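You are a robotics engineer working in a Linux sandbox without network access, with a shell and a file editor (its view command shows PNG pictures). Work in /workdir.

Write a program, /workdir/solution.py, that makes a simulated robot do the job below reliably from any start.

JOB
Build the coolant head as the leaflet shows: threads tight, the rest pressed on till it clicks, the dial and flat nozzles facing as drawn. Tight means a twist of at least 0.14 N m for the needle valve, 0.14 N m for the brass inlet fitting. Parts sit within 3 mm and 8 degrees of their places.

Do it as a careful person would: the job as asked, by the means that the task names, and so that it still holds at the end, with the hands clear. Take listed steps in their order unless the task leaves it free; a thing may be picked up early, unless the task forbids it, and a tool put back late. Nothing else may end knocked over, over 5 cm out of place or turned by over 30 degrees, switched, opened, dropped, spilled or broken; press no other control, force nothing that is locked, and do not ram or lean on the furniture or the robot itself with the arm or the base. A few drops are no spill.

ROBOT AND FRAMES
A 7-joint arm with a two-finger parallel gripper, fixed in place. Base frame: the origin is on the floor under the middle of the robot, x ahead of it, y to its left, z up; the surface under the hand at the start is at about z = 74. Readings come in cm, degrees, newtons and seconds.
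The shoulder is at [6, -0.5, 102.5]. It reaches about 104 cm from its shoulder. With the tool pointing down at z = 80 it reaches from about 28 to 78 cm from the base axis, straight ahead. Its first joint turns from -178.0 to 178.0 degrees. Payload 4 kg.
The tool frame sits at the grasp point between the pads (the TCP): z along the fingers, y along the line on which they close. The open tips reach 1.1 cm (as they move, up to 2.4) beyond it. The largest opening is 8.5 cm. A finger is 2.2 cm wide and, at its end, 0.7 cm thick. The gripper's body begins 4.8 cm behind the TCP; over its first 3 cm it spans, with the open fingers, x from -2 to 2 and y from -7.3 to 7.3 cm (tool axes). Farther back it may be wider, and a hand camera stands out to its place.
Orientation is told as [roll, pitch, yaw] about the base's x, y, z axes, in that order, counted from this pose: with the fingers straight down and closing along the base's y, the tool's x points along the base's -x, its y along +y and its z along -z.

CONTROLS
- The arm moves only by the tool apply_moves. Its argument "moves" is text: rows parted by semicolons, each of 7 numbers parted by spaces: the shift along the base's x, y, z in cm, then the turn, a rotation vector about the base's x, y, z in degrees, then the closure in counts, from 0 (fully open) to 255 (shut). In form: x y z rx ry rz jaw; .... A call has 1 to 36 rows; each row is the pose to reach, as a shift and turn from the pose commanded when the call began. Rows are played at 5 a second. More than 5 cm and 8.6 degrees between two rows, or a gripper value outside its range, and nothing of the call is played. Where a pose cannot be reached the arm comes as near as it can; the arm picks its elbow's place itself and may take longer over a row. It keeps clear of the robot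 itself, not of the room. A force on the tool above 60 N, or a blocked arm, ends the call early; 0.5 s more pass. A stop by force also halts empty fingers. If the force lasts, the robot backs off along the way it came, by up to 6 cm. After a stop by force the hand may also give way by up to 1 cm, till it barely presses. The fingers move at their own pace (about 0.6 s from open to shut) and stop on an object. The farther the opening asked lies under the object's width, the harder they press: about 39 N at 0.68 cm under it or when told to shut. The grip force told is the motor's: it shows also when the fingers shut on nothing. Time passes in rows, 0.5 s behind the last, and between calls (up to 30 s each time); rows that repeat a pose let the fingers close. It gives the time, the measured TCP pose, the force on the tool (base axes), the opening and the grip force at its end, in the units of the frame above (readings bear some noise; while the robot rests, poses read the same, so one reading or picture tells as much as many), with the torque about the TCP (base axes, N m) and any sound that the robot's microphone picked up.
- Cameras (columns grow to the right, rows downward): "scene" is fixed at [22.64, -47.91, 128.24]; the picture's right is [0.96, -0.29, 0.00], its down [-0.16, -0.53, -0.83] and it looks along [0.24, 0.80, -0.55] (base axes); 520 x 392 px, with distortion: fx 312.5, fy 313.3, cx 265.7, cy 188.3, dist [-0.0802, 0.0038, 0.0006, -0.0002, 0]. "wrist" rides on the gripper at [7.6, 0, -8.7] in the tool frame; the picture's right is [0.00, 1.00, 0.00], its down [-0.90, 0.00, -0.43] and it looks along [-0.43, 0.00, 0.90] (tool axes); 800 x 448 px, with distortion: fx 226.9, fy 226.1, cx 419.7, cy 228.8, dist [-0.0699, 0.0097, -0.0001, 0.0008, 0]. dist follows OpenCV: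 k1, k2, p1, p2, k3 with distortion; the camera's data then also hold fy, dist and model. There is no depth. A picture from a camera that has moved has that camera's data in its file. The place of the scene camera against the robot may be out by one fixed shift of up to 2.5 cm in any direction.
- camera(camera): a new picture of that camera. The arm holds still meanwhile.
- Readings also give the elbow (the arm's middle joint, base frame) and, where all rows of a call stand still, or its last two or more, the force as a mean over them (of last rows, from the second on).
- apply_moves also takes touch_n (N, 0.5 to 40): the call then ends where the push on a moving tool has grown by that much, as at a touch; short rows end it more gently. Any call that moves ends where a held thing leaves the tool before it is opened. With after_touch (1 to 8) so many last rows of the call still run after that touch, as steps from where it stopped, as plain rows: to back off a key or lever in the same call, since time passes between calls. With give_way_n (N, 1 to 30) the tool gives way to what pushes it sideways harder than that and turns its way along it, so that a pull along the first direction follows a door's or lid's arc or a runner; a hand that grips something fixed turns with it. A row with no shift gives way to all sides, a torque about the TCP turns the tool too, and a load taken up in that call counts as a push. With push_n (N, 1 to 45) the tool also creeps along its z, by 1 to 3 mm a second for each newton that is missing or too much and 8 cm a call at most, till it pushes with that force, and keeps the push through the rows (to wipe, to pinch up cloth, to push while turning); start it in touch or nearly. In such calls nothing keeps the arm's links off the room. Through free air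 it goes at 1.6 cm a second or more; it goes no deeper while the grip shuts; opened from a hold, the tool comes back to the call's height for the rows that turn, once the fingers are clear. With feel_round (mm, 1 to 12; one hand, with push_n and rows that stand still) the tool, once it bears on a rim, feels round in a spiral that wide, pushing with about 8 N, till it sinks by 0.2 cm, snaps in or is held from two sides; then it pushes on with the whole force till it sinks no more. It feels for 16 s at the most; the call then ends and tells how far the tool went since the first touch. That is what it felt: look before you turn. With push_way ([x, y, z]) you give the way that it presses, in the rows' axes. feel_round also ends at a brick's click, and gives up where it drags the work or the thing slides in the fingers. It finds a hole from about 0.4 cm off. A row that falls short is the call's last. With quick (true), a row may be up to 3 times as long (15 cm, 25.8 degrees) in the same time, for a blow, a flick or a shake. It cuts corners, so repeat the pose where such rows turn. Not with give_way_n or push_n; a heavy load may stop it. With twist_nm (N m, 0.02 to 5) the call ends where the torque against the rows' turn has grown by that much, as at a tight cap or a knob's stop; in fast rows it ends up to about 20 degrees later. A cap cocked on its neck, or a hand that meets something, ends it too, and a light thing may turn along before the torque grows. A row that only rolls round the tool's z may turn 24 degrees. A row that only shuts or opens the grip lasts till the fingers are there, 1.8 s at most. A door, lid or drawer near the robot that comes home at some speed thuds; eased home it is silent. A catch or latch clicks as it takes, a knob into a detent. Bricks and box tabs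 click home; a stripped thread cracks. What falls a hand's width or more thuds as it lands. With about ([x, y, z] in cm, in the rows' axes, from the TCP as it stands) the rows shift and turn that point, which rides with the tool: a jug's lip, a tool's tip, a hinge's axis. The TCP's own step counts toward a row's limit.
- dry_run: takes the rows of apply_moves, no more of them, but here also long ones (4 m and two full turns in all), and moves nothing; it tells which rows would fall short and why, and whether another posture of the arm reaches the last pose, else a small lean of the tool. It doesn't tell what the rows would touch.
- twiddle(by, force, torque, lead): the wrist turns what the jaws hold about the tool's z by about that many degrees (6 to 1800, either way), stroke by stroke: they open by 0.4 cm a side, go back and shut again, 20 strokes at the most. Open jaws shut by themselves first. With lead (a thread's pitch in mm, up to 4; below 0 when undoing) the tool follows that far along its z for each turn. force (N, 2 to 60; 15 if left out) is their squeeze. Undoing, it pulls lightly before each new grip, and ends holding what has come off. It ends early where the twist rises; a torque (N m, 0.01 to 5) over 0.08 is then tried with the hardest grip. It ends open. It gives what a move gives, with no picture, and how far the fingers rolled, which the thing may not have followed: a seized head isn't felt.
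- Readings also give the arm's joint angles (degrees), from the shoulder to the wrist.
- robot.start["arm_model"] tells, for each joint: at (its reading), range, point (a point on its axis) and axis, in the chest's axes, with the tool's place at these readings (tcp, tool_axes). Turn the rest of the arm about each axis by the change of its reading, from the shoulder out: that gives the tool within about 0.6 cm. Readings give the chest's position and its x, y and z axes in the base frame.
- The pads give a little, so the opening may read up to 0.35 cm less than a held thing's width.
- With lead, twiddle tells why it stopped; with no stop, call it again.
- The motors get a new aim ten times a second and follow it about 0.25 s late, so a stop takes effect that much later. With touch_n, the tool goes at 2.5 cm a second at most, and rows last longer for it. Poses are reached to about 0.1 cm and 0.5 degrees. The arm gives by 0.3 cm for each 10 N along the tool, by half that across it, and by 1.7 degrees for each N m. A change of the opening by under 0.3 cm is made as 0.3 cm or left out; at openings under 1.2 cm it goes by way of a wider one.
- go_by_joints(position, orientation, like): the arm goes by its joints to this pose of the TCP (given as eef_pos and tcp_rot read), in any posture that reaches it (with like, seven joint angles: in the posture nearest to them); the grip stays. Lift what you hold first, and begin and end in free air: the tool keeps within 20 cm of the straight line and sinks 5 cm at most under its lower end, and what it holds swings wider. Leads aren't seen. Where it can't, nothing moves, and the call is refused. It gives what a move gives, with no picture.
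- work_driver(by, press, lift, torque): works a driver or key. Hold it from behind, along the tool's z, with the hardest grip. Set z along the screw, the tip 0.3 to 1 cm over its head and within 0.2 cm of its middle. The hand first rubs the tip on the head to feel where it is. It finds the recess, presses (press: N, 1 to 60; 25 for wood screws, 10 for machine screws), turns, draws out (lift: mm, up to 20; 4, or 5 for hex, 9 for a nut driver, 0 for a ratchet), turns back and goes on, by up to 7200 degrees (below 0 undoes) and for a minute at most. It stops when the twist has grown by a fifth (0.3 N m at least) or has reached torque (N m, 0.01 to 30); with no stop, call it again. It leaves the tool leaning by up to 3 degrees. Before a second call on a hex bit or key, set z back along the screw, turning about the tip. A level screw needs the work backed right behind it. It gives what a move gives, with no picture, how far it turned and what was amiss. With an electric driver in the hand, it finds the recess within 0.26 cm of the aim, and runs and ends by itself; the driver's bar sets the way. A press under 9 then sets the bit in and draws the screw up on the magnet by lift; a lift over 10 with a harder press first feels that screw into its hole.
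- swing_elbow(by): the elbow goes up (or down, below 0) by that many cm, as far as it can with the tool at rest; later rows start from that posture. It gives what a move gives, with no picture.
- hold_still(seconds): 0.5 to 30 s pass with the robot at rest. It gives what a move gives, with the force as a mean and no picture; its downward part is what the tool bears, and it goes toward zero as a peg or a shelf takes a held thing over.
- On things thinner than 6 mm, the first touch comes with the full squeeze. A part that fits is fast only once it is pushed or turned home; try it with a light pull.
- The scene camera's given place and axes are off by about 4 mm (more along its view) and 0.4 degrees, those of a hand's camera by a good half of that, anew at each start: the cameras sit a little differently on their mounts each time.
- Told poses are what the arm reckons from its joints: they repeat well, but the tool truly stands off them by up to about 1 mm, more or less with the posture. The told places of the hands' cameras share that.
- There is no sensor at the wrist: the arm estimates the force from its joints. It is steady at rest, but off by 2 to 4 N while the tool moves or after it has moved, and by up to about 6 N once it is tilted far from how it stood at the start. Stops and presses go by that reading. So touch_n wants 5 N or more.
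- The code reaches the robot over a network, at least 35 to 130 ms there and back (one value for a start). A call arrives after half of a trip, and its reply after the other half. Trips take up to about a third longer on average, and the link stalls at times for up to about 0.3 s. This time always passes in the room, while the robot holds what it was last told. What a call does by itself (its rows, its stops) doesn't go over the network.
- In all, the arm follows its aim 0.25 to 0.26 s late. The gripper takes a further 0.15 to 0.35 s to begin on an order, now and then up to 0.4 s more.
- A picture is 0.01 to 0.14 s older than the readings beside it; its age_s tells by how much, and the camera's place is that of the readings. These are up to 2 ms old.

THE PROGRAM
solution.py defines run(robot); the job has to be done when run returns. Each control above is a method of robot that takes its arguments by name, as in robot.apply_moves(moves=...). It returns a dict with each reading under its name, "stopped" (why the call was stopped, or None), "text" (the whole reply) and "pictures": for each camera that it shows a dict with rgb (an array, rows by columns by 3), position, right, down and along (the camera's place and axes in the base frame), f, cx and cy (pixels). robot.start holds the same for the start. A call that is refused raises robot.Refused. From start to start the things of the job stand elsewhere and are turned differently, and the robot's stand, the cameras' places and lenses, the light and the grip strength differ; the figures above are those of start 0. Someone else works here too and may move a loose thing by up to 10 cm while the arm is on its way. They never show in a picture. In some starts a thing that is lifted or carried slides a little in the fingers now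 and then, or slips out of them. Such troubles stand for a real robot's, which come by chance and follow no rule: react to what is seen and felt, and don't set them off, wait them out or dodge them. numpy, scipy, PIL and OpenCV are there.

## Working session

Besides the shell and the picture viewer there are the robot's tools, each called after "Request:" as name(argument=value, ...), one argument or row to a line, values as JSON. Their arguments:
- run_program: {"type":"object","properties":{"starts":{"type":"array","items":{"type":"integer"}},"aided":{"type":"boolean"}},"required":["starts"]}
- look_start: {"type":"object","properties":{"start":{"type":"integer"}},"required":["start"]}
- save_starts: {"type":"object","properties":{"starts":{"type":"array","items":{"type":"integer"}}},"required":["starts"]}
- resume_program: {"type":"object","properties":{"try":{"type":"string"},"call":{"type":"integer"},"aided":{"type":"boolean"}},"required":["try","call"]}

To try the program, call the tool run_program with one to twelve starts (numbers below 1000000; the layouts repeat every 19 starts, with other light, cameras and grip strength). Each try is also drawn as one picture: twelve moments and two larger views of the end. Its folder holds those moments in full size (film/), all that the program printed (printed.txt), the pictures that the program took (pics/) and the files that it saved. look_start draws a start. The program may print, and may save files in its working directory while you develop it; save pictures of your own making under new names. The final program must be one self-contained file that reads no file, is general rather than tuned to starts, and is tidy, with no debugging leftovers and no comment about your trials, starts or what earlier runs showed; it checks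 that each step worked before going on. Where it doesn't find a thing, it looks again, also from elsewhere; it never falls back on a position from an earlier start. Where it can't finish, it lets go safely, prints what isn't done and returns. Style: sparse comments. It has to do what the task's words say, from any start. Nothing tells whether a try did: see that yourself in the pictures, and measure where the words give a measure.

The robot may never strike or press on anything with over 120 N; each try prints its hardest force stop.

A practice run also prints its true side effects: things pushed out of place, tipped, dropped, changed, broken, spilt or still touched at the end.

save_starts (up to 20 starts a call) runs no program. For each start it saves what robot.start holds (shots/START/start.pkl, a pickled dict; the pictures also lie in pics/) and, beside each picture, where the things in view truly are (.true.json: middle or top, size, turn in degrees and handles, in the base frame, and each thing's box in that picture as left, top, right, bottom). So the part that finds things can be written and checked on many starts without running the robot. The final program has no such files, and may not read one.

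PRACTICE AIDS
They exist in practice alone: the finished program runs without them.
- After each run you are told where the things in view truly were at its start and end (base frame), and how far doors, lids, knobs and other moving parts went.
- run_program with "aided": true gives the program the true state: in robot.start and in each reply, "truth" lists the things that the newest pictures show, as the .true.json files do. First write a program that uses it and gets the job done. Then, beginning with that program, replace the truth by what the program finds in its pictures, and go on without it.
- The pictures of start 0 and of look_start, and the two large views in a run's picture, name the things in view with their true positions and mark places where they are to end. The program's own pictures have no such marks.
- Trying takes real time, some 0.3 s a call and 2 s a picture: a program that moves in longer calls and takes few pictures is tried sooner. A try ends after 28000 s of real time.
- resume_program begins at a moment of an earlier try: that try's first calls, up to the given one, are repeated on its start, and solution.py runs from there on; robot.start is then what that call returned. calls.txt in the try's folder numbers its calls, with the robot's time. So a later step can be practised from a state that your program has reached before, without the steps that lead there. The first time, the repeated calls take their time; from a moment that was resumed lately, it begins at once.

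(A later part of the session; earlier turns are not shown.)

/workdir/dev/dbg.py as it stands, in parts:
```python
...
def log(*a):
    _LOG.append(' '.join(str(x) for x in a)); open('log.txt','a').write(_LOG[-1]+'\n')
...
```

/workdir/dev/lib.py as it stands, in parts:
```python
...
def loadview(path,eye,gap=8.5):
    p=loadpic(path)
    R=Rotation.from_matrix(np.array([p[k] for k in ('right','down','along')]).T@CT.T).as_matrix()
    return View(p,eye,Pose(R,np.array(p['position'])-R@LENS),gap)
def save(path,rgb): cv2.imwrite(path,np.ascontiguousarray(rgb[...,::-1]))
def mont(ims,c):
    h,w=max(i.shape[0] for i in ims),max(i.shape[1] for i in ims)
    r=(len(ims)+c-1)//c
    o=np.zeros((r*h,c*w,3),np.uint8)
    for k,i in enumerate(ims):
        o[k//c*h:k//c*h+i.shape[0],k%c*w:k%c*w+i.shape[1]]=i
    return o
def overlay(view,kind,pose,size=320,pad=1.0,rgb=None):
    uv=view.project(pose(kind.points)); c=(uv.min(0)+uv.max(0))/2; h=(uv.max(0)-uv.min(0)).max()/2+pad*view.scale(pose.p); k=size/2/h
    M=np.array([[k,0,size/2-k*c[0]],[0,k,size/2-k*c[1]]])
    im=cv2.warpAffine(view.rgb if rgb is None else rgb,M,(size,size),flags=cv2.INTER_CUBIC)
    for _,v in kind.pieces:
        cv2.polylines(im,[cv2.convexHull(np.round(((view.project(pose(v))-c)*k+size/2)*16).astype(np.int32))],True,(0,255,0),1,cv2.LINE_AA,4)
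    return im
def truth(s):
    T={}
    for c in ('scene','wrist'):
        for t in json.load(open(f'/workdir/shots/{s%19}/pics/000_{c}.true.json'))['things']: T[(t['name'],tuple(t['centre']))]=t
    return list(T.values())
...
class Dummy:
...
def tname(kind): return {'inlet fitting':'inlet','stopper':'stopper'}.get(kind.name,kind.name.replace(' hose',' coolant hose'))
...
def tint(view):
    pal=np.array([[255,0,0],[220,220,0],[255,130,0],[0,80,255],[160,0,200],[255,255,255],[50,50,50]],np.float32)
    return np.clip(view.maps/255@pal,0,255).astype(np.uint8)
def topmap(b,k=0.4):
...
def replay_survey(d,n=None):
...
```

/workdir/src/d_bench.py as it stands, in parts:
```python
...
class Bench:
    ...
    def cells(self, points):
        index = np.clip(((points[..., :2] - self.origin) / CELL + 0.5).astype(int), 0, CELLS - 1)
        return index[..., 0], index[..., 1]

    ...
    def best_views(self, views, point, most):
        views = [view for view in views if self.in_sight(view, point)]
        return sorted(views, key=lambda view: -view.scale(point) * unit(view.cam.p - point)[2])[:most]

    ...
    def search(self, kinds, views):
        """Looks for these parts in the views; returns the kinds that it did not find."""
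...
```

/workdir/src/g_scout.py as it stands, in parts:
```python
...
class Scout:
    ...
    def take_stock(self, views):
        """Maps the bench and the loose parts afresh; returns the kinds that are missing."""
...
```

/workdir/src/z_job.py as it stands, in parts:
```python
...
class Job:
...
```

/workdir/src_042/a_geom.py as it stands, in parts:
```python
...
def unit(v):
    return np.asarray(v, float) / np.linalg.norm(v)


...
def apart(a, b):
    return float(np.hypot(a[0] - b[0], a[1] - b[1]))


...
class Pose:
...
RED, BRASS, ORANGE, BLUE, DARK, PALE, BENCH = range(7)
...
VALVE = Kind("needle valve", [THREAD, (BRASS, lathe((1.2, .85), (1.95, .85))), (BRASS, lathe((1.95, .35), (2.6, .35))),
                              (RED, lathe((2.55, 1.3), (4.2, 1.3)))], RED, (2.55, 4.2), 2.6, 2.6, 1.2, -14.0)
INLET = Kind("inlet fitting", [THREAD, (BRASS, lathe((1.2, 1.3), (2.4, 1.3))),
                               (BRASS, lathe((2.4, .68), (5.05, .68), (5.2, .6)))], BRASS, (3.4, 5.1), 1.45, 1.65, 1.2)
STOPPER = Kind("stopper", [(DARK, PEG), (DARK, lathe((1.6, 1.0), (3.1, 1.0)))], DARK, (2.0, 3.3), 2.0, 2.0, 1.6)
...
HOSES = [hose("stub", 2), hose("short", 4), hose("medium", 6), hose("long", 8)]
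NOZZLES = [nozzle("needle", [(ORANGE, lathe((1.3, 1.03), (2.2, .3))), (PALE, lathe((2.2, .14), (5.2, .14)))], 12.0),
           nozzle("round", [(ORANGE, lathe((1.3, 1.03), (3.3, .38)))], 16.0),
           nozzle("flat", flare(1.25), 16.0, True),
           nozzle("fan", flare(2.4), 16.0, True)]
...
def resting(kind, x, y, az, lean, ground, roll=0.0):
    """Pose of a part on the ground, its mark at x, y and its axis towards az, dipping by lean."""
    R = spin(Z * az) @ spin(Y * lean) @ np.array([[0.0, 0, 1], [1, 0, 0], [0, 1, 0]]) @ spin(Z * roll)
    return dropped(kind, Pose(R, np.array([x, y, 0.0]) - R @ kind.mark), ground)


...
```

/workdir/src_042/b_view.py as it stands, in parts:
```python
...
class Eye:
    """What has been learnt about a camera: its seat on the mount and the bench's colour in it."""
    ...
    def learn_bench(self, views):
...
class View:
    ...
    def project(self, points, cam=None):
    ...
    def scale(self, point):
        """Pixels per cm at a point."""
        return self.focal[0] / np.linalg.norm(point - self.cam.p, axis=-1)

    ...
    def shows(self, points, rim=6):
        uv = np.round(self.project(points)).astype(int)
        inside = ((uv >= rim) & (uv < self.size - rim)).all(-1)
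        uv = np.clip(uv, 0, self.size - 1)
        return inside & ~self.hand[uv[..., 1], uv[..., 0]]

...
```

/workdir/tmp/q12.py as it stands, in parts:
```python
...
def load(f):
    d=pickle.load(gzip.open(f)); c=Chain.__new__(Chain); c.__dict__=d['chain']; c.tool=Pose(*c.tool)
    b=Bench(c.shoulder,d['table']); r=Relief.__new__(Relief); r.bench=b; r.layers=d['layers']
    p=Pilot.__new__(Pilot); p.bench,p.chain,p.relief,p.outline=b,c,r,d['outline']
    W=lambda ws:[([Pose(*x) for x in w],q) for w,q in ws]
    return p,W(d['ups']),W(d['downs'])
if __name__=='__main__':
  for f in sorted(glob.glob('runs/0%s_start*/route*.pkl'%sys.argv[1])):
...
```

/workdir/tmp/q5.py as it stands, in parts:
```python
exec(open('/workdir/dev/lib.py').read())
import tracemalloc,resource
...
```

```bash
cd /workdir && cat > tmp/q13.py <<'E'
exec(open('/workdir/dev/lib.py').read())
job,views,F=replay_survey('046_start110'); b=job.bench
_id=Bench.identify
def idf(self,kind,spot,views,*skip):
    m=_id(self,kind,spot,views,*skip)
    if kind is STOPPER: print(spot,'like %.2f sight %.2f trust %.2f gain %.1f'%(m.likeness,m.sight,m.trust,m.gain),len(self.best_views(views,spot,3)))
    return m
Bench.identify=idf
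job.scout.take_stock(views)
ims=[]
for p in ([85.2,63,75],[33.7,36.7,75]):
    p=np.array(p,float)
    for v in b.best_views(views,p,3):
        pose=resting(STOPPER,p[0],p[1],60,0,b.table)
        ims.append(overlay(v,STOPPER,pose,200,8)); ims.append(overlay(v,STOPPER,pose,200,8,tint(v)))
    while len(ims)%6: ims.append(np.zeros((200,200,3),np.uint8))
o=mont(ims,6); t=topmap(b,.5)
job,views,F=replay_survey('046_start111'); b=job.bench
def idf(self,kind,spot,views,*skip):
    m=_id(self,kind,spot,views,*skip)
    if kind is NOZZLES[3]: print(spot,'like %.2f sight %.2f trust %.2f gain %.1f'%(m.likeness,m.sight,m.trust,m.gain),len(self.best_views(views,spot,3)))
    return m
Bench.identify=idf
job.scout.take_stock(views)
p=np.array([23.1,-27,75]); ims=[]
print('usable',b.usable[b.cells(p)],b.floor[b.cells(p)],[ (int(v.shows(p)),round(float(v.scale(p)),1)) for v in views])
for v in sorted([v for v in views if v.shows(p)],key=lambda v:-v.scale(p))[:3]:
    pose=resting(NOZZLES[3],p[0],p[1],71,16,b.table)
    ims.append(overlay(v,NOZZLES[3],pose,200,8)); ims.append(overlay(v,NOZZLES[3],pose,200,8,tint(v)))
save('/workdir/tmp/a.png',mont([o,mont(ims,6),np.hstack([t,topmap(b,.5)])],1)[[*range(600),*range(800,1150)]])
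E
python3 tmp/q13.py
```

```text
[33.61 36.3  74.97] like 0.74 sight 0.78 trust 0.74 gain 0.8 3
[85.51 62.7  74.97] like 0.74 sight 1.00 trust 0.74 gain 133.0 3
[51.01 76.2  74.97] like 0.70 sight 1.00 trust 0.70 gain 400.8 3
[58.81 76.2  74.97] like 0.64 sight 1.00 trust 0.64 gain 310.5 3
[ 57.9  -43.21  75.03] like 0.77 sight 1.00 trust 0.77 gain 55.2 3
[ 33.   -51.61  75.03] like 0.71 sight 1.00 trust 0.71 gain 13.9 3
[ 39.6  -27.01  75.03] like 0.86 sight 1.00 trust 0.86 gain 157.0 3
[ 21.9  -26.41  75.03] like 0.52 sight 0.74 trust 0.52 gain -41.2 3
[ 61.8  -37.51  75.03] like 0.07 sight 1.00 trust 0.07 gain -223.6 3
usable False 80.02627 [(0, 3.5), (0, 4.2), (1, 5.9), (0, 5.7), (0, 5.8), (1, 4.7), (0, 5.5), (0, 5.3), (1, 5.8), (0, 5.3), (0, 4.4), (0, 3.4), (0, 4.1), (0, 4.4), (0, 4.1)]
```

View /workdir/tmp/a.png

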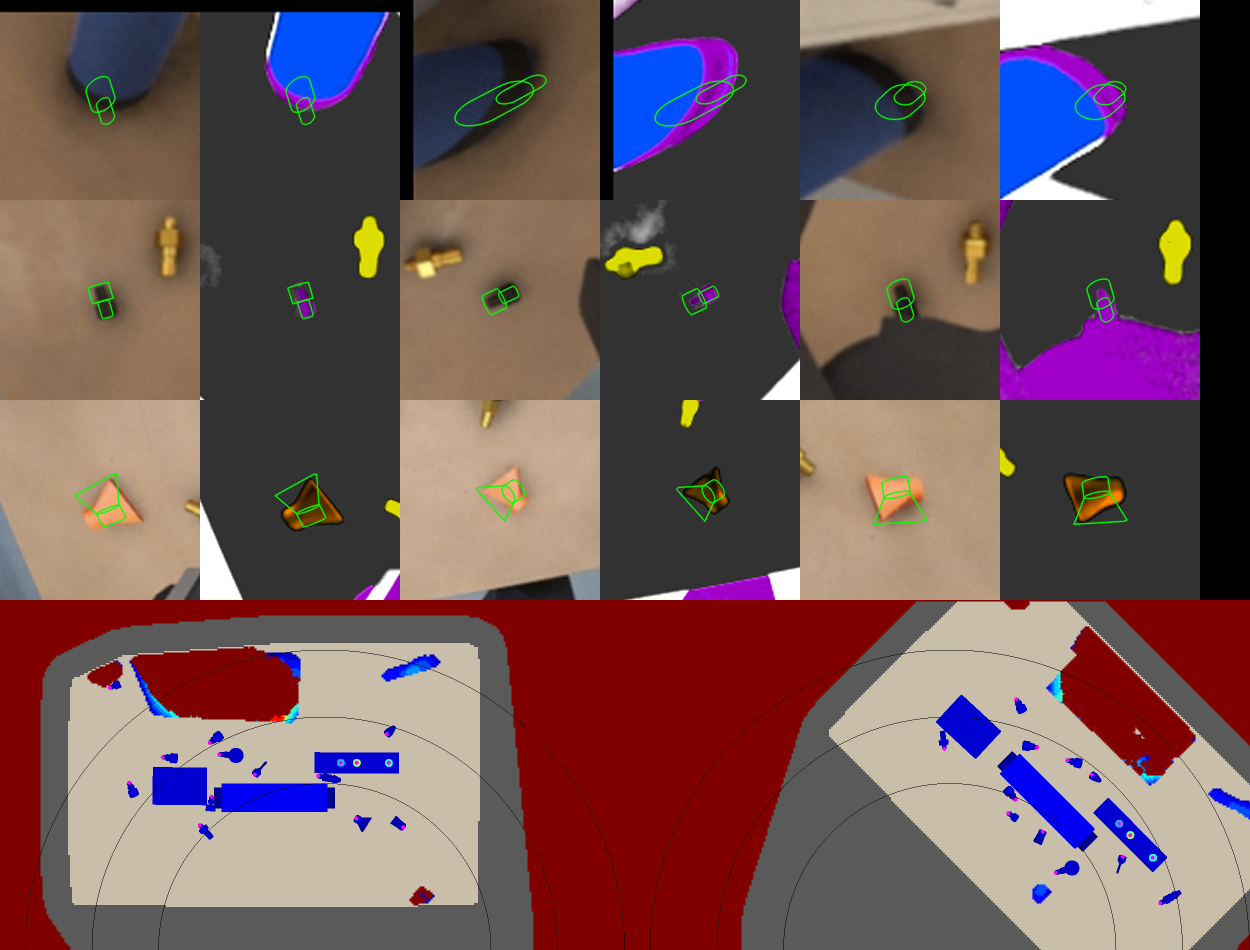

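```bash
cd /workdir && nproc; du -sh runs; cat > tmp/q14.py <<'E'
exec(open('/workdir/dev/lib.py').read())
import os
D={}
for d in sorted(glob.glob('/workdir/runs/0[1-4]*_start*')):
    if os.path.exists(d+'/log.txt') and len(glob.glob(d+'/pics/*_wrist.png'))>14:
        m=re.search(r'stock (\d+)',open(d+'/log.txt').read())
        c=open(d+'/calls.txt').read()
        if m and open(d+'/log.txt').read().startswith('> survey') and 'resum' not in c[:300]: D[int(d.split('start')[-1])]=(d.split('/')[-1],int(m[1]))
print(len(D),sorted(D)); print(D[53],D[58])
pickle.dump(D,open('/workdir/tmp/D.pkl','wb'))
print(sorted({t['name'] for s in range(19) for t in truth(s)})); print([t for t in truth(15) if 'stopper' in t['name']])
print([s for s in range(19) if not [t for t in truth(s) if 'stopper' in t['name']]])
E
python3 tmp/q14.py
```

```text
2
4.5G	runs
75 [19, 38, 39, 40, 41, 42, 43, 44, 45, 46, 47, 48, 49, 50, 51, 52, 53, 54, 55, 56, 57, 58, 59, 60, 61, 62, 63, 64, 65, 66, 67, 68, 69, 70, 71, 72, 73, 74, 75, 76, 77, 78, 79, 80, 81, 82, 83, 84, 85, 86, 87, 88, 89, 90, 91, 92, 93, 94, 95, 96, 97, 98, 99, 100, 101, 102, 103, 104, 105, 106, 107, 108, 109, 110, 111]
('036_start53', 14) ('037_start58', 14)
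['black stopper', 'brass inlet fitting', 'fan nozzle', 'flat nozzle', 'hose block', 'long coolant hose', 'medium coolant hose', 'needle nozzle', 'needle valve', 'pressure gauge', 'round nozzle', 'short coolant hose', 'stub coolant hose', 'valve block']
[{'name': 'black stopper', 'centre': [33.7, 36.7, 75.0], 'size': [2.0, 2.0, 3.1], 'yaw': 60.0, 'tilt': 90, 'foot_top_z': [74.0, 76.0], 'box': [618, 12, 647, 42]}]
[]
```

```bash
cd /workdir && cat >> dev/lib.py <<'E'
def cached_survey(s):
    import os
    d,n=pickle.load(open('/workdir/tmp/D.pkl','rb'))[s]; c='/workdir/tmp/cal_%s.pkl'%d
    if not os.path.exists(c):
        job,views,F=replay_survey(d,n); e=job.arm.eye; b=job.bench
        pickle.dump((e.shift,e.turn,b.manifold.R,b.manifold.p,b.table,F[:n]),open(c,'wb')); return job,views
    job=Job(Dummy(s)); e=job.arm.eye; b=job.bench; e.shift,e.turn,R,p,b.table,F=pickle.load(open(c,'rb')); b.manifold=Pose(R,p)
    views=[loadview(f[:-4],e) for f in F]; e.learn_bench(views); return job,views
def true_places(s,kind):
    P=[]
    for t in truth(s):
        if tname(kind) in t['name'] and all(apart(t['centre'],p)>1 for p in P): P.append(np.array(t['centre'],float))
    return P
E
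cat > tmp/q15.py <<'E'
exec(open('/workdir/dev/lib.py').read())
D=pickle.load(open('/workdir/tmp/D.pkl','rb')); out={}
for s in sorted(D)[int(sys.argv[1])::2]:
    try: job,views=cached_survey(s)
    except Exception as e: print(s,repr(e)); continue
    out[s]={'bench':job.arm.eye.bench}
    for kind in (STOPPER,NOZZLES[3],NOZZLES[1],VALVE,INLET,HOSES[0]):
        p=true_places(s,kind)[0]; v=max([v for v in views if v.shows(p,16)],key=lambda v:v.scale(p)*unit(v.cam.p-p)[2]); u,w=np.round(v.project(p)).astype(int)
        out[s][kind.name]=np.pad(v.rgb,((30,30),(30,30),(0,0)))[w+6:w+54,u+6:u+54].copy()
pickle.dump(out,open('/workdir/tmp/crops%s.pkl'%sys.argv[1],'wb'))
E
export OMP_NUM_THREADS=1 OPENBLAS_NUM_THREADS=1; python3 tmp/q15.py 0 & python3 tmp/q15.py 1; wait
cat > tmp/q16.py <<'E'
exec(open('/workdir/dev/lib.py').read())
C={**pickle.load(open('/workdir/tmp/crops0.pkl','rb')),**pickle.load(open('/workdir/tmp/crops1.pkl','rb'))}
def maps(rgb,bench):
    v=View.__new__(View); v.rgb=rgb; v.eye=Eye(); v.eye.bench=bench; return v
if __name__=='__main__':
  rows=[]
  for name,c in (('stopper',DARK),('fan nozzle',ORANGE)):
    ims=[]
    for s in sorted(C,key=lambda s:np.sort(maps(C[s][name],C[s]['bench']).maps[12:36,12:36,c].ravel())[-(45 if c==DARK else 160):].mean()):
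        v=maps(C[s][name],C[s]['bench']); im=cv2.resize(np.vstack([v.rgb,tint(v)]),None,fx=2,fy=2,interpolation=cv2.INTER_NEAREST); cv2.putText(im,str(s),(1,11),0,.4,(255,255,255)); ims.append(im)
    rows.append(mont(ims[:26]+ims[-4:],15))
  save('/workdir/tmp/a.png',np.vstack(rows))
E
python3 tmp/q16.py
```

```text
(no output)
```

View /workdir/tmp/a.png

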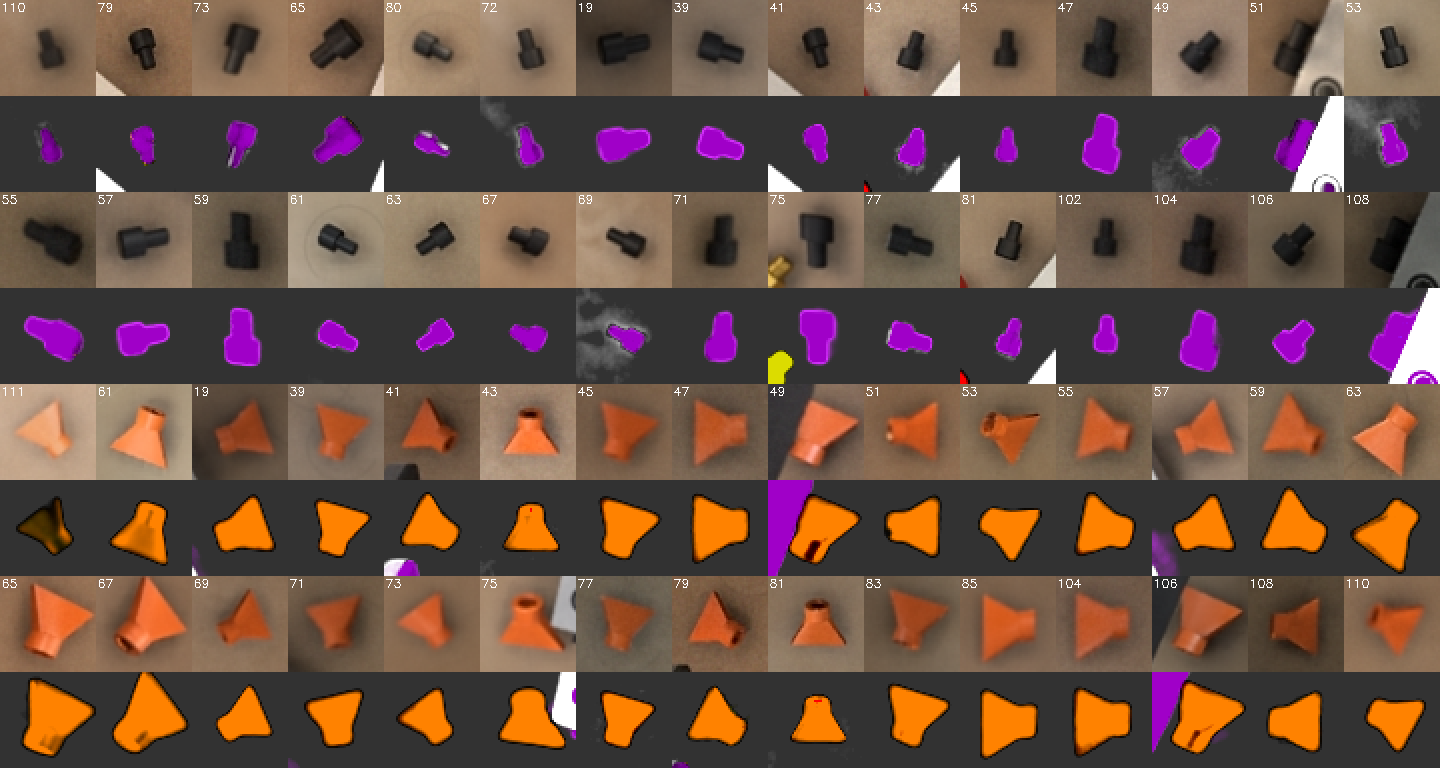

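```bash
cd /workdir; wc -l src/*.py; cat src/a_geom.py src/b_view.py
```

```text
  252 src/a_geom.py
  245 src/b_view.py
  166 src/c_arm.py
  330 src/d_bench.py
  110 src/e_plan.py
  242 src/f_grasp.py
  171 src/g_scout.py
  287 src/h_hand.py
  167 src/z_job.py
 1970 total
"""Builds the coolant head: valves, inlet, stopper and gauge, hoses, nozzles."""
import contextlib
import functools
import itertools
import re

import cv2
import numpy as np
from scipy import ndimage
from scipy.optimize import least_squares, linear_sum_assignment
from scipy.spatial import ConvexHull
from scipy.spatial.transform import Rotation

# ---------------------------------------------------------------- geometry (cm, degrees)

X, Y, Z = np.eye(3)
FINGERS_DOWN = np.diag([-1.0, 1.0, -1.0])
FULL_GAP = 8.5
LENS = np.array([7.6, 0.0, -8.7])
BENCH_TOP = 74.0


def unit(v):
    return np.asarray(v, float) / np.linalg.norm(v)


def spin(rotvec):
    return Rotation.from_rotvec(rotvec, degrees=True).as_matrix()


def rotvec(R):
    return Rotation.from_matrix(R).as_rotvec(degrees=True)


def heading(az):
    return np.array([np.cos(np.radians(az)), np.sin(np.radians(az)), 0.0])


def azimuth(v):
    return float(np.degrees(np.arctan2(v[1], v[0])))


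def wrap(a):
    return (a + 180.0) % 360.0 - 180.0


def angle(a, b):
    return float(np.degrees(np.arccos(np.clip(unit(a) @ unit(b), -1, 1))))


def turn_between(a, b):
    return float(np.degrees(np.arccos(np.clip((np.sum(a * b) - 1) / 2, -1, 1))))


def apart(a, b):
    return float(np.hypot(a[0] - b[0], a[1] - b[1]))


def aim(az, tilt=0.0, bank=0.0):
    """Tool axes with the camera on the side az; tilt swings the fingers towards az."""
    return spin(Z * az) @ spin(X * bank) @ spin(-Y * tilt) @ np.diag([1.0, -1.0, -1.0])


class Pose:
    def __init__(self, R, p):
        self.R, self.p = np.asarray(R, float), np.asarray(p, float)

    def __call__(self, points):
        return np.asarray(points, float) @ self.R.T + self.p

    def __mul__(self, other):
        return Pose(self.R @ other.R, self(other.p))

    def __add__(self, shift):
        return Pose(self.R, self.p + shift)

    def __sub__(self, shift):
        return Pose(self.R, self.p - shift)

    def inv(self):
        return Pose(self.R.T, -self.R.T @ self.p)

    def turned(self, vec, about):
        R = spin(vec)
        return Pose(R @ self.R, R @ (self.p - about) + about)


def ring(r, z, n=20):
    a = np.arange(n) * 2 * np.pi / n
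    return np.c_[r * np.cos(a), r * np.sin(a), np.full(n, z)]


def lathe(*profile):
    return np.vstack([ring(r, z) for z, r in profile])


def box(xs, ys, zs):
    return np.array(list(itertools.product(xs, ys, zs)), float)


def slab(*levels):
    """A box that may taper, from two levels of x0, x1, y0, y1, z."""
    return np.vstack([box(level[:2], level[2:4], level[4:]) for level in levels])


def skin(solid, step):
    """Points over the surface of a slab."""
    corners = solid.reshape(2, 2, 2, 3)
    shares = [np.linspace(0, 1, int(np.linalg.norm(np.diff(corners, axis=k), axis=-1).max() / step) + 2) for k in range(3)]
    points = np.einsum("ai,bj,ck,ijkx->abcx", *[np.c_[1 - s, s] for s in shares], corners)
    outer = np.ones(points.shape[:3], bool)
    outer[1:-1, 1:-1, 1:-1] = False
    return points[outer]


# ---------------------------------------------------------------- the kit and the gripper

RED, BRASS, ORANGE, BLUE, DARK, PALE, BENCH = range(7)


class Kind:
    """A part as convex pieces; z runs up its axis from the end that goes in, x is its wide way.

    Lying on the bench its axis dips by lean, and it is gripped over the stretch zone, where it is width wide.
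    Standing, it is gripped from crown upwards. It is home when depth deep in its seat.
    """

    def __init__(self, name, pieces, colour, zone, width, crown, depth, lean=0.0, flat=False):
        self.name, self.pieces, self.colour, self.crown = name, pieces, colour, crown
        self.zone, self.width, self.depth, self.lean, self.flat = zone, width, depth, lean, flat
        self.points = np.vstack([v for _, v in pieces])
        self.length = self.points[:, 2].max()
        self.middle = Z * self.length / 2
        self.colours = sorted({c for c, _ in pieces})
        self.mark = Z * np.mean([v[:, 2].mean() for c, v in pieces if c == colour])

    def turn_needed(self, yaw):
        """The turn that makes it face as drawn when it stands at this yaw in its seat."""
        return self.flat * (wrap(-2 * yaw) / 2 if self in NOZZLES else wrap(-yaw))

    def surface(self):
        edges = np.vstack([v[ConvexHull(v).simplices[:, pair]] for _, v in self.pieces for pair in ([0, 1], [1, 2], [0, 2])])
        points = np.linspace(edges[:, 0], edges[:, 1], 20).reshape(-1, 3)
        return points[np.unique(np.round(points / 0.2), axis=0, return_index=True)[1]]


def hose(size, balls):
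    pieces = [(ORANGE, PEG), (ORANGE, lathe((1.6, 1.0), (3.0, 1.0)))]
    for z in 3.0 + 1.45 * np.arange(balls):
        pieces.append((BLUE, lathe((z, .75), (z + .3, 1.03), (z + .6, 1.03), (z + 1.0, .85), (z + 1.4, .55))))
    top = 3.0 + 1.45 * balls
    pieces.append((BLUE, lathe((top - .1, .75), (top + .05, .75))))
    pieces.append((BLUE, lathe((top, .55), (top + .8, .55), (top + .9, .47))))
    return Kind(f"{size} hose", pieces, BLUE, (top - 2.55, top - 0.9), 2.0, top - 2.8, 1.6)


def nozzle(style, pieces, lean, flat=False):
    socket = (ORANGE, lathe((0, 1.03), (1.3, 1.03)))
    return Kind(f"{style} nozzle", [socket] + pieces, ORANGE, (-1.0, 1.3), 2.06, 0.0, 0.9, lean, flat)


def flare(half):
    return [(ORANGE, np.vstack([ring(1.0, 1.3), box((-half, half), (-.22, .22), (3.8,))]))]


PEG = lathe((0, .45), (.12, .55), (1.6, .55))
THREAD = (BRASS, lathe((0, .42), (.12, .53), (1.2, .53)))
DIAL = lathe((-1.1, 2.1), (1.1, 2.1))[:, [0, 2, 1]] + 5.0 * Z
VALVE = Kind("needle valve", [THREAD, (BRASS, lathe((1.2, .85), (1.95, .85))), (BRASS, lathe((1.95, .35), (2.6, .35))),
                              (RED, lathe((2.55, 1.3), (4.2, 1.3)))], RED, (2.55, 4.2), 2.6, 2.6, 1.2, -14.0)
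INLET = Kind("inlet fitting", [THREAD, (BRASS, lathe((1.2, 1.3), (2.4, 1.3))),
                               (BRASS, lathe((2.4, .68), (5.05, .68), (5.2, .6)))], BRASS, (3.4, 5.1), 1.45, 1.65, 1.2)
STOPPER = Kind("stopper", [(DARK, PEG), (DARK, lathe((1.6, 1.0), (3.1, 1.0)))], DARK, (2.0, 3.3), 2.0, 2.0, 1.6)
GAUGE = Kind("pressure gauge", [(BRASS, PEG), (BRASS, lathe((1.6, .76), (3.0, .76))), (DARK, DIAL)],
             BRASS, (4.1, 5.9), 4.2, 4.2, 1.6, flat=True)
HOSES = [hose("stub", 2), hose("short", 4), hose("medium", 6), hose("long", 8)]
NOZZLES = [nozzle("needle", [(ORANGE, lathe((1.3, 1.03), (2.2, .3))), (PALE, lathe((2.2, .14), (5.2, .14)))], 12.0),
           nozzle("round", [(ORANGE, lathe((1.3, 1.03), (3.3, .38)))], 16.0),
           nozzle("flat", flare(1.25), 16.0, True),
           nozzle("fan", flare(2.4), 16.0, True)]
KIT = [VALVE] * 4 + [INLET, STOPPER, GAUGE] + HOSES + NOZZLES


def resting(kind, x, y, az, lean, ground, roll=0.0):
    """Pose of a part on the ground, its mark at x, y and its axis towards az, dipping by lean."""
    R = spin(Z * az) @ spin(Y * lean) @ np.array([[0.0, 0, 1], [1, 0, 0], [0, 1, 0]]) @ spin(Z * roll)
    return dropped(kind, Pose(R, np.array([x, y, 0.0]) - R @ kind.mark), ground)


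def lies(pose):
    return abs(pose.R[2, 2]) < 0.75


def dropped(kind, pose, ground):
    return pose + Z * (ground - pose(kind.points)[:, 2].min())


def ways_to_lie(kind):
    """The lean and roll with which a part can lie: a valve also level on its knob, the gauge also on its rim."""
    return [(kind.lean, 0)] + {VALVE: [(0.0, 0)], GAUGE: [(-18.0, 90)]}.get(kind, [])


class Fixture:
    """A drilled block; the origin is the middle of its top and y runs along it."""

    def __init__(self, size, holes, extras=()):
        width, length, self.height = size
        self.holes = np.array([(x, y, 0.0) for x, y, _ in holes])
        self.radii = [r for _, _, r in holes]
        self.solids = [box((-width / 2, width / 2), (-length / 2, length / 2), (-self.height, 0)), *extras]


ROW = 8.1 - 5.4 * np.arange(5)
MANIFOLD = Fixture((8.2, 31.6, 3.42), [(0, 13.5, .58)] + [(-2.3, y, .58) for y in ROW[:4]] + [(-2.3, ROW[4], .96)]
                   + [(2.3, y, .96) for y in ROW],
                   [box((-3, 3), (15.8 * end, 18 * end), (-3.42, -3.05)) for end in (1, -1)]
                   + [lathe((-3.1, .5), (-2.65, .5)) + [x, y, 0] for x in (-1.8, 1.8) for y in (-16.9, 16.9)])
VALVE_BLOCK = Fixture((11, 16, 2.4), [(x, y, .62) for x in (-3, 3) for y in (-5.5, 0, 5.5)])
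HOSE_BLOCK = Fixture((6, 25, 2.4), [(0, y, .62) for y in 4.8 * np.arange(-2, 3)])


def tip_reach(gap):
    return float(np.sqrt(5.75 ** 2 - (gap / 2 - 0.55) ** 2) - 3.3)


def hand_pieces(gap):
    """The gripper as slabs in the tool frame: the fingers' ends, then their links and the palm, then the rest."""
    h, t = gap / 2, tip_reach(gap)
    knuckle = 6.25 + 0.12 * gap
    finger = [slab((-1.1, 1.1, h, h + .72, t), (-1.1, 1.1, h, h + .72, t - 3.75)),
              slab((-.8, .8, h + .5, h + 1.15, t - 1.0), (-1.0, 1.0, h + .3, h + 1.3, t - 3.9)),
              slab((-1.2, 1.2, h + .3, h + 1.3, t - 3.6), (-1.4, 1.4, h + .2, h + 3.1, t - 4.6)),
              slab((-1.4, 1.4, h + .2, h + 3.1, t - 4.6), (-1.5, 1.5, h + .2, h + 3.3, t - 5.6)),
              slab((-1.4, 1.4, h + 2.0, h + 3.1, t - 5.0), (-1.5, 1.5, knuckle - 2, knuckle, -6.5)),
              slab((-1.5, 1.5, knuckle - 3, knuckle, -6.5), (-1.5, 1.5, 2.0, knuckle, -8.6)),
              slab((-2.0, 2.0, h + .2, h + 1.3, t - 4.0), (-2.0, 2.0, .7, 2.0, -7.7))]
    return [v * [1, side, 1] for v in finger for side in (1, -1)] + [
        slab((-2.0, 2.0, -2.2, 2.2, -5.35), (-3.7, 3.7, -4.0, 4.0, -9.0)),
        slab((-3.8, 3.8, -3.8, 3.8, -9.0), (-3.8, 3.8, -3.8, 3.8, -21.0)),
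        slab((-5.4, -3.0, -1.6, 1.6, -7.7), (-5.4, -3.0, -1.6, 1.6, -11.5)),
        slab((6.2, 9.0, -1.4, 1.4, -8.1), (3.5, 10.2, -1.4, 1.4, -12.5)),
        slab((3.0, 8.3, -4.6, 4.6, -13.6), (3.0, 8.3, -4.6, 4.6, -16.8)),
        slab((-4.0, 4.0, -4.0, 4.0, -21.0), (-4.8, 4.8, -4.8, 4.8, -35.0))]


@functools.lru_cache(maxsize=None)
def hand_skin(gap):
    """Surface points of the fingers' ends, and of the rest of the gripper."""
    pieces = hand_pieces(gap)
    return (np.vstack([skin(v, 0.3) for v in pieces[:4]]),
            np.vstack([skin(v, 0.7) for v in pieces[4:14]] + [skin(v, 1.2) for v in pieces[14:]]))


# ---------------------------------------------------------------- pictures

def ramp(v, low, high):
    return np.clip((v - low) / (high - low), 0, 1)


def chroma(rgb):
    im = cv2.GaussianBlur(rgb.astype(np.float32), (0, 0), 0.6) + 6
    return np.log(im[..., 0] / im[..., 1]), np.log(im[..., 1] / im[..., 2]), im.mean(-1)


def disc(radius):
    return cv2.getStructuringElement(cv2.MORPH_ELLIPSE, (2 * radius + 1,) * 2)


def peaks(image, least, radius):
    """Indices of the local maxima above a level, highest first."""
    i, j = np.nonzero((image > least) & (image == cv2.dilate(image, disc(radius))))
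    order = np.argsort(-image[i, j])
    return i[order], j[order]


class Eye:
    """What has been learnt about a camera: its seat on the mount and the bench's colour in it."""

    def __init__(self):
        self.shift, self.turn, self.bench = np.zeros(3), np.zeros(3), None

    def learn_bench(self, views):
        found = []
        for view in views:
            u, v, grey = (image[::3, ::3] for image in chroma(view.rgb))
            wood = (u > .09) & (u < .36) & (v > .1) & (v < .4) & (grey > 50)
            found.append(np.c_[u[wood], v[wood], grey[wood]])
        self.bench = np.median(np.vstack(found), 0)


class View:
    def __init__(self, picture, eye, tool=None, gap=FULL_GAP):
        self.rgb, self.eye, self.tool, self.gap = np.asarray(picture["rgb"]), eye, tool, gap
        axes = np.array([picture[k] for k in ("right", "down", "along")]).T
        self.told = Pose(Rotation.from_matrix(axes).as_matrix(), picture["position"])
        self.focal = np.array([picture["f"], picture.get("fy", picture["f"])])
        self.centre = np.array([picture["cx"], picture["cy"]])
        self.dist = np.array(picture.get("dist", np.zeros(5)), float)
        self.size = np.array(self.rgb.shape[1::-1])
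        self.reseat()

    def reseat(self):
        self.cam = self.told * Pose(spin(self.eye.turn), self.eye.shift)

    def project(self, points, cam=None):
        cam = cam or self.cam
        q = (np.asarray(points, float) - cam.p) @ cam.R
        xy = q[..., :2] / np.maximum(q[..., 2:], 1e-3)
        xy *= np.minimum(1, 4 / np.maximum(np.linalg.norm(xy, axis=-1, keepdims=True), 1e-9))
        x, y = xy[..., 0], xy[..., 1]
        k1, k2, p1, p2, k3 = self.dist
        r = x * x + y * y
        g = 1 + r * (k1 + r * (k2 + r * k3))
        bent = np.stack([x * g + 2 * p1 * x * y + p2 * (r + 2 * x * x), y * g + p1 * (r + 2 * y * y) + 2 * p2 * x * y], -1)
        return bent * self.focal + self.centre

    def on_plane(self, uv, z):
        K = np.array([[self.focal[0], 0, self.centre[0]], [0, self.focal[1], self.centre[1]], [0, 0, 1]])
        xy = cv2.undistortPoints(np.asarray(uv, float).reshape(-1, 1, 2), K, self.dist)[:, 0]
        rays = np.c_[xy, np.ones(len(xy))] @ self.cam.R.T
        return self.cam.p + rays * (z - self.cam.p[2]) / np.minimum(rays[:, 2:], -1e-3)

    def sample(self, image, points):
        uv = self.project(points)
        return ndimage.map_coordinates(image, [uv[..., 1], uv[..., 0]], np.float32, order=1, mode="nearest")

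    def scale(self, point):
        """Pixels per cm at a point."""
        return self.focal[0] / np.linalg.norm(point - self.cam.p, axis=-1)

    def cover(self, solids, grow=0):
        """Mask of the pixels that convex solids cover."""
        mask = np.zeros(self.rgb.shape[:2], np.uint8)
        for solid in solids:
            mesh = skin(solid, 1.5) if len(solid) == 8 else solid
            mesh = mesh[(mesh - self.cam.p) @ self.cam.R[:, 2] > 0.5]
            if len(mesh) > 2:
                cv2.fillConvexPoly(mask, cv2.convexHull(np.round(self.project(mesh) * 8).astype(np.int32)), 1, 8, 3)
        return (cv2.dilate(mask, disc(grow)) if grow else mask) > 0

    def hand(self):
        return self.cover([self.tool(v) for v in hand_pieces(self.gap)[:15]], 4)

    def shows(self, points, rim=6):
        uv = np.round(self.project(points)).astype(int)
        inside = ((uv >= rim) & (uv < self.size - rim)).all(-1)
        uv = np.clip(uv, 0, self.size - 1)
        return inside & ~self.hand[uv[..., 1], uv[..., 0]]

    def light(self):
        return self.rgb[..., 1].astype(np.uint16) + self.rgb[..., 2] + 20

    def maps(self):
        """How much each pixel looks like each of the kit's colours, and like the bench, from 0 to 255."""
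        u, v, grey = chroma(self.rgb)
        u, v, grey = u - self.eye.bench[0], v - self.eye.bench[1], grey / self.eye.bench[2]
        reddish = ramp(.27 * u - v, -.06, .06)
        yellowish = ramp(.32 * v + .12 - u, -.06, .06)
        unblue = ramp(v, -.5, -.36)
        warmth = (u + v + self.eye.bench[:2].sum()) * grey
        black = ramp(-grey, -.8, -.55) * ramp(-warmth, -.17, -.06) * unblue * ramp(-u, -.2, -.1)
        return np.uint8(0.5 + 255 * np.stack([
            ramp(u, .15, .65) * reddish,
            ramp(v, .08, .36) * yellowish,
            ramp(u, .1, .42) * (1 - reddish) * (1 - yellowish),
            ramp(-v, .28, .6),
            np.maximum(black, cv2.dilate(black, disc(1)) * ramp(-grey, -.75, -.5)),
            ramp(-(u + v), .1, .26) * unblue * ramp(-u, 0, .06) * ramp(grey, .55, .8),
            ramp(-np.hypot(u, v), -.15, -.08) * ramp(grey, .25, .38)], -1))

    def colour(self, which, window=np.s_[:, :]):
        return self.maps[window][..., which] / np.float32(255)

    def spots(self, z, step=0.2):
        """Dark round spots on a bright ground, as points in the plane z."""
        span = np.arange(-42, 42, step)
        grid = [self.cam.p[0], self.cam.p[1], z] + np.stack(np.meshgrid(span, span, [0.0]), -1)[:, :, 0]
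        light = np.log(np.maximum(self.sample(self.light, grid), 20))
        hoop = disc(7) - np.pad(disc(6), 1)
        depth = cv2.erode(cv2.GaussianBlur(light, (0, 0), 0.8), hoop) - cv2.GaussianBlur(light, (0, 0), 2.2)
        found = grid[peaks(depth, 0.12, 8)]
        return found[self.shows(found)][:60]

    def hole(self, point, radius):
        """The pixel at the middle of a dark circle near a point, if its edge is seen all round."""
        spokes = ring(1.0, 0.0, 32)
        if not self.shows(point + 1.4 * radius * spokes).all() or unit(self.cam.p - point)[2] < 0.55:
            return None
        span = np.arange(-.6, .61, .06)
        tries = point + np.stack(np.meshgrid(span, span, [0.0]), -1).reshape(-1, 1, 3)
        edge = np.log(self.sample(self.light, tries + spokes * (radius + .13)) / self.sample(self.light, tries + spokes * (radius - .13)))
        score = np.minimum(edge, 0.4).mean(1)
        if not score.max() > 0.15:
            return None
        point, radii = tries[score.argmax(), 0], radius + np.arange(-.25, .251, .01)
        basis = np.c_[spokes[:, :2], np.ones(32)]
        for _ in range(2):
            rise = np.maximum(np.gradient(self.sample(self.light, point + spokes[:, None] * radii[:, None]), axis=1), 0) ** 3
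            found = rise @ radii / (rise.sum(1) + 1e-9)
            circle = np.linalg.lstsq(basis, found, rcond=None)[0]
            point = point + [circle[0], circle[1], 0]
        return self.project(point) if np.std(basis @ circle - found) < 0.04 else None


class Patch:
    """A window of a view, round some points, in which a drawn part is compared with the picture.

    Pale pixels within the solids dial count as the gauge's; what is below ground is not drawn.
    Between the fingers a part is in deep shade, where orange passes for red and steel is not pale.
    """

    def __init__(self, view, kind, points, hidden, dial, held=False, ground=0.0):
        self.view, self.kind, self.ground = view, kind, ground
        uv, self.scale = view.project(points), view.scale(points.mean(0))
        self.low = np.clip(np.floor(uv.min(0) - 0.9 * self.scale - 2), 0, view.size - 2).astype(int)
        high = np.clip(np.ceil(uv.max(0) + 0.9 * self.scale + 2), self.low + 2, view.size).astype(int)
        self.step = 2 if self.scale > 14 else 3
        self.shape = tuple(high - self.low)
        window = np.s_[self.low[1]:high[1], self.low[0]:high[0]]
        self.seen = view.colour(kind.colours, window)
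        self.weight = np.full(self.seen.shape, self.scale ** -0.5, np.float32)
        self.weight[view.hand[window]] *= [float(held and c not in (DARK, PALE)) for c in kind.colours]
        self.weight[hidden[window]] = 0
        if PALE in kind.colours:
            self.weight[..., kind.colours.index(PALE)] *= 0.0 if held else 0.5
        if held and ORANGE in kind.colours:
            self.seen[..., 0] += view.colour(RED, window)
        if kind is GAUGE:
            face = view.colour(PALE, window) * view.cover(dial, 2)[window]
            self.seen[..., 1] = np.minimum(self.seen[..., 1] + face, 1)

    def draw(self, pose):
        kind, k = self.kind, self.step
        world = np.maximum(pose(kind.points), [-np.inf, -np.inf, self.ground])
        uv = np.round(((self.view.project(world) - self.low + .5) * k - .5) * 16).astype(np.int32)
        far = np.linalg.norm(world - self.view.cam.p, axis=1)
        ends = np.cumsum([0] + [len(v) for _, v in kind.pieces])
        canvas = np.zeros((self.shape[1] * k, self.shape[0] * k, 3), np.uint8)
        for i in np.argsort([-far[a:b].mean() for a, b in zip(ends, ends[1:])]):
            paint = [255 * (c == kind.colours.index(kind.pieces[i][0])) for c in range(3)]
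            cv2.fillConvexPoly(canvas, cv2.convexHull(uv[ends[i]:ends[i + 1]]), paint, cv2.LINE_AA, 4)
        small = cv2.resize(canvas.astype(np.float32), self.shape, interpolation=cv2.INTER_AREA)
        return cv2.GaussianBlur(small, (0, 0), 0.7)[..., :len(kind.colours)] / 255

    def misfit(self, pose, blur=0.0):
        error = (self.draw(pose) - self.seen) * self.weight
        return (cv2.GaussianBlur(error, (0, 0), blur) if blur else error).ravel()

    def centred(self, pose):
        """The pose moved level to where its drawing lies best on the picture."""
        reach, mark = int(1.3 * self.scale), pose(self.kind.mark)
        worth = np.pad((2 * self.seen - 0.8) * self.weight ** 2, ((reach, reach), (reach, reach), (0, 0)))
        shift = np.array(cv2.minMaxLoc(cv2.matchTemplate(worth, self.draw(pose), cv2.TM_CCORR))[3]) - reach
        return pose + (self.view.on_plane(self.view.project(mark) + shift, mark[2])[0] - mark)

    def sums(self, pose):
        """Overlap of drawing and picture, the drawing, the picture near it, and the drawing were all in sight."""
        drawn = self.draw(pose)
        near = cv2.dilate(drawn.max(-1), disc(int((1.2 if self.kind is STOPPER else 0.5) * self.scale) + 1))[..., None] > 0.3
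        d, s = drawn * self.weight, self.seen * self.weight
        return np.array([(d * s).sum(), (d * d).sum(), (s * s * near).sum(), (drawn * drawn).sum() / self.scale])


class Match:
    """How well pictures bear out a pose: likeness from 0 to 1, the share in sight, and how much it explains."""

    def __init__(self, patches, pose):
        both, drawn, seen, whole = sum((patch.sums(pose) for patch in patches), np.full(4, 1e-6))
        self.pose, self.likeness, self.sight = pose, 2 * both / (drawn + seen + 0.5), drawn / (whole + 0.5)
        self.gain, self.trust = 2 * both - drawn, self.likeness * (1.0 if len(patches) > 1 else 0.85)


def fit(patches, make, start, steps, slack, blurs=(2.0, 0.0)):
    """Gauss-Newton on the parameters of the pose make(); slack is the spread allowed about the start."""
    x, steps, stiff = np.array(start, float), np.array(steps, float), 0.06 / np.array(slack, float)

    def residual(x, blur):
        pose = make(x)
        return np.concatenate([patch.misfit(pose, blur) for patch in patches] + [(x - start) * stiff])

    for blur in blurs:
        r = residual(x, blur)
        for _ in range(8):
            J = np.array([residual(x + d, blur) - residual(x - d, blur) for d in np.diag(steps)], float).T / 2
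            move = np.clip(-np.linalg.solve(J.T @ J + 1e-6 * np.eye(len(x)), J.T @ r), -15, 15)
            tries = [(x + move * steps * f, residual(x + move * steps * f, blur)) for f in (1.6, 1.0, 0.4)]
            new, r_new = min(tries, key=lambda t: t[1] @ t[1])
            if r_new @ r_new >= r @ r:
                break
            x, r = new, r_new
            if np.abs(move).max() < 0.1:
                break
    return Match(patches, make(x))
```

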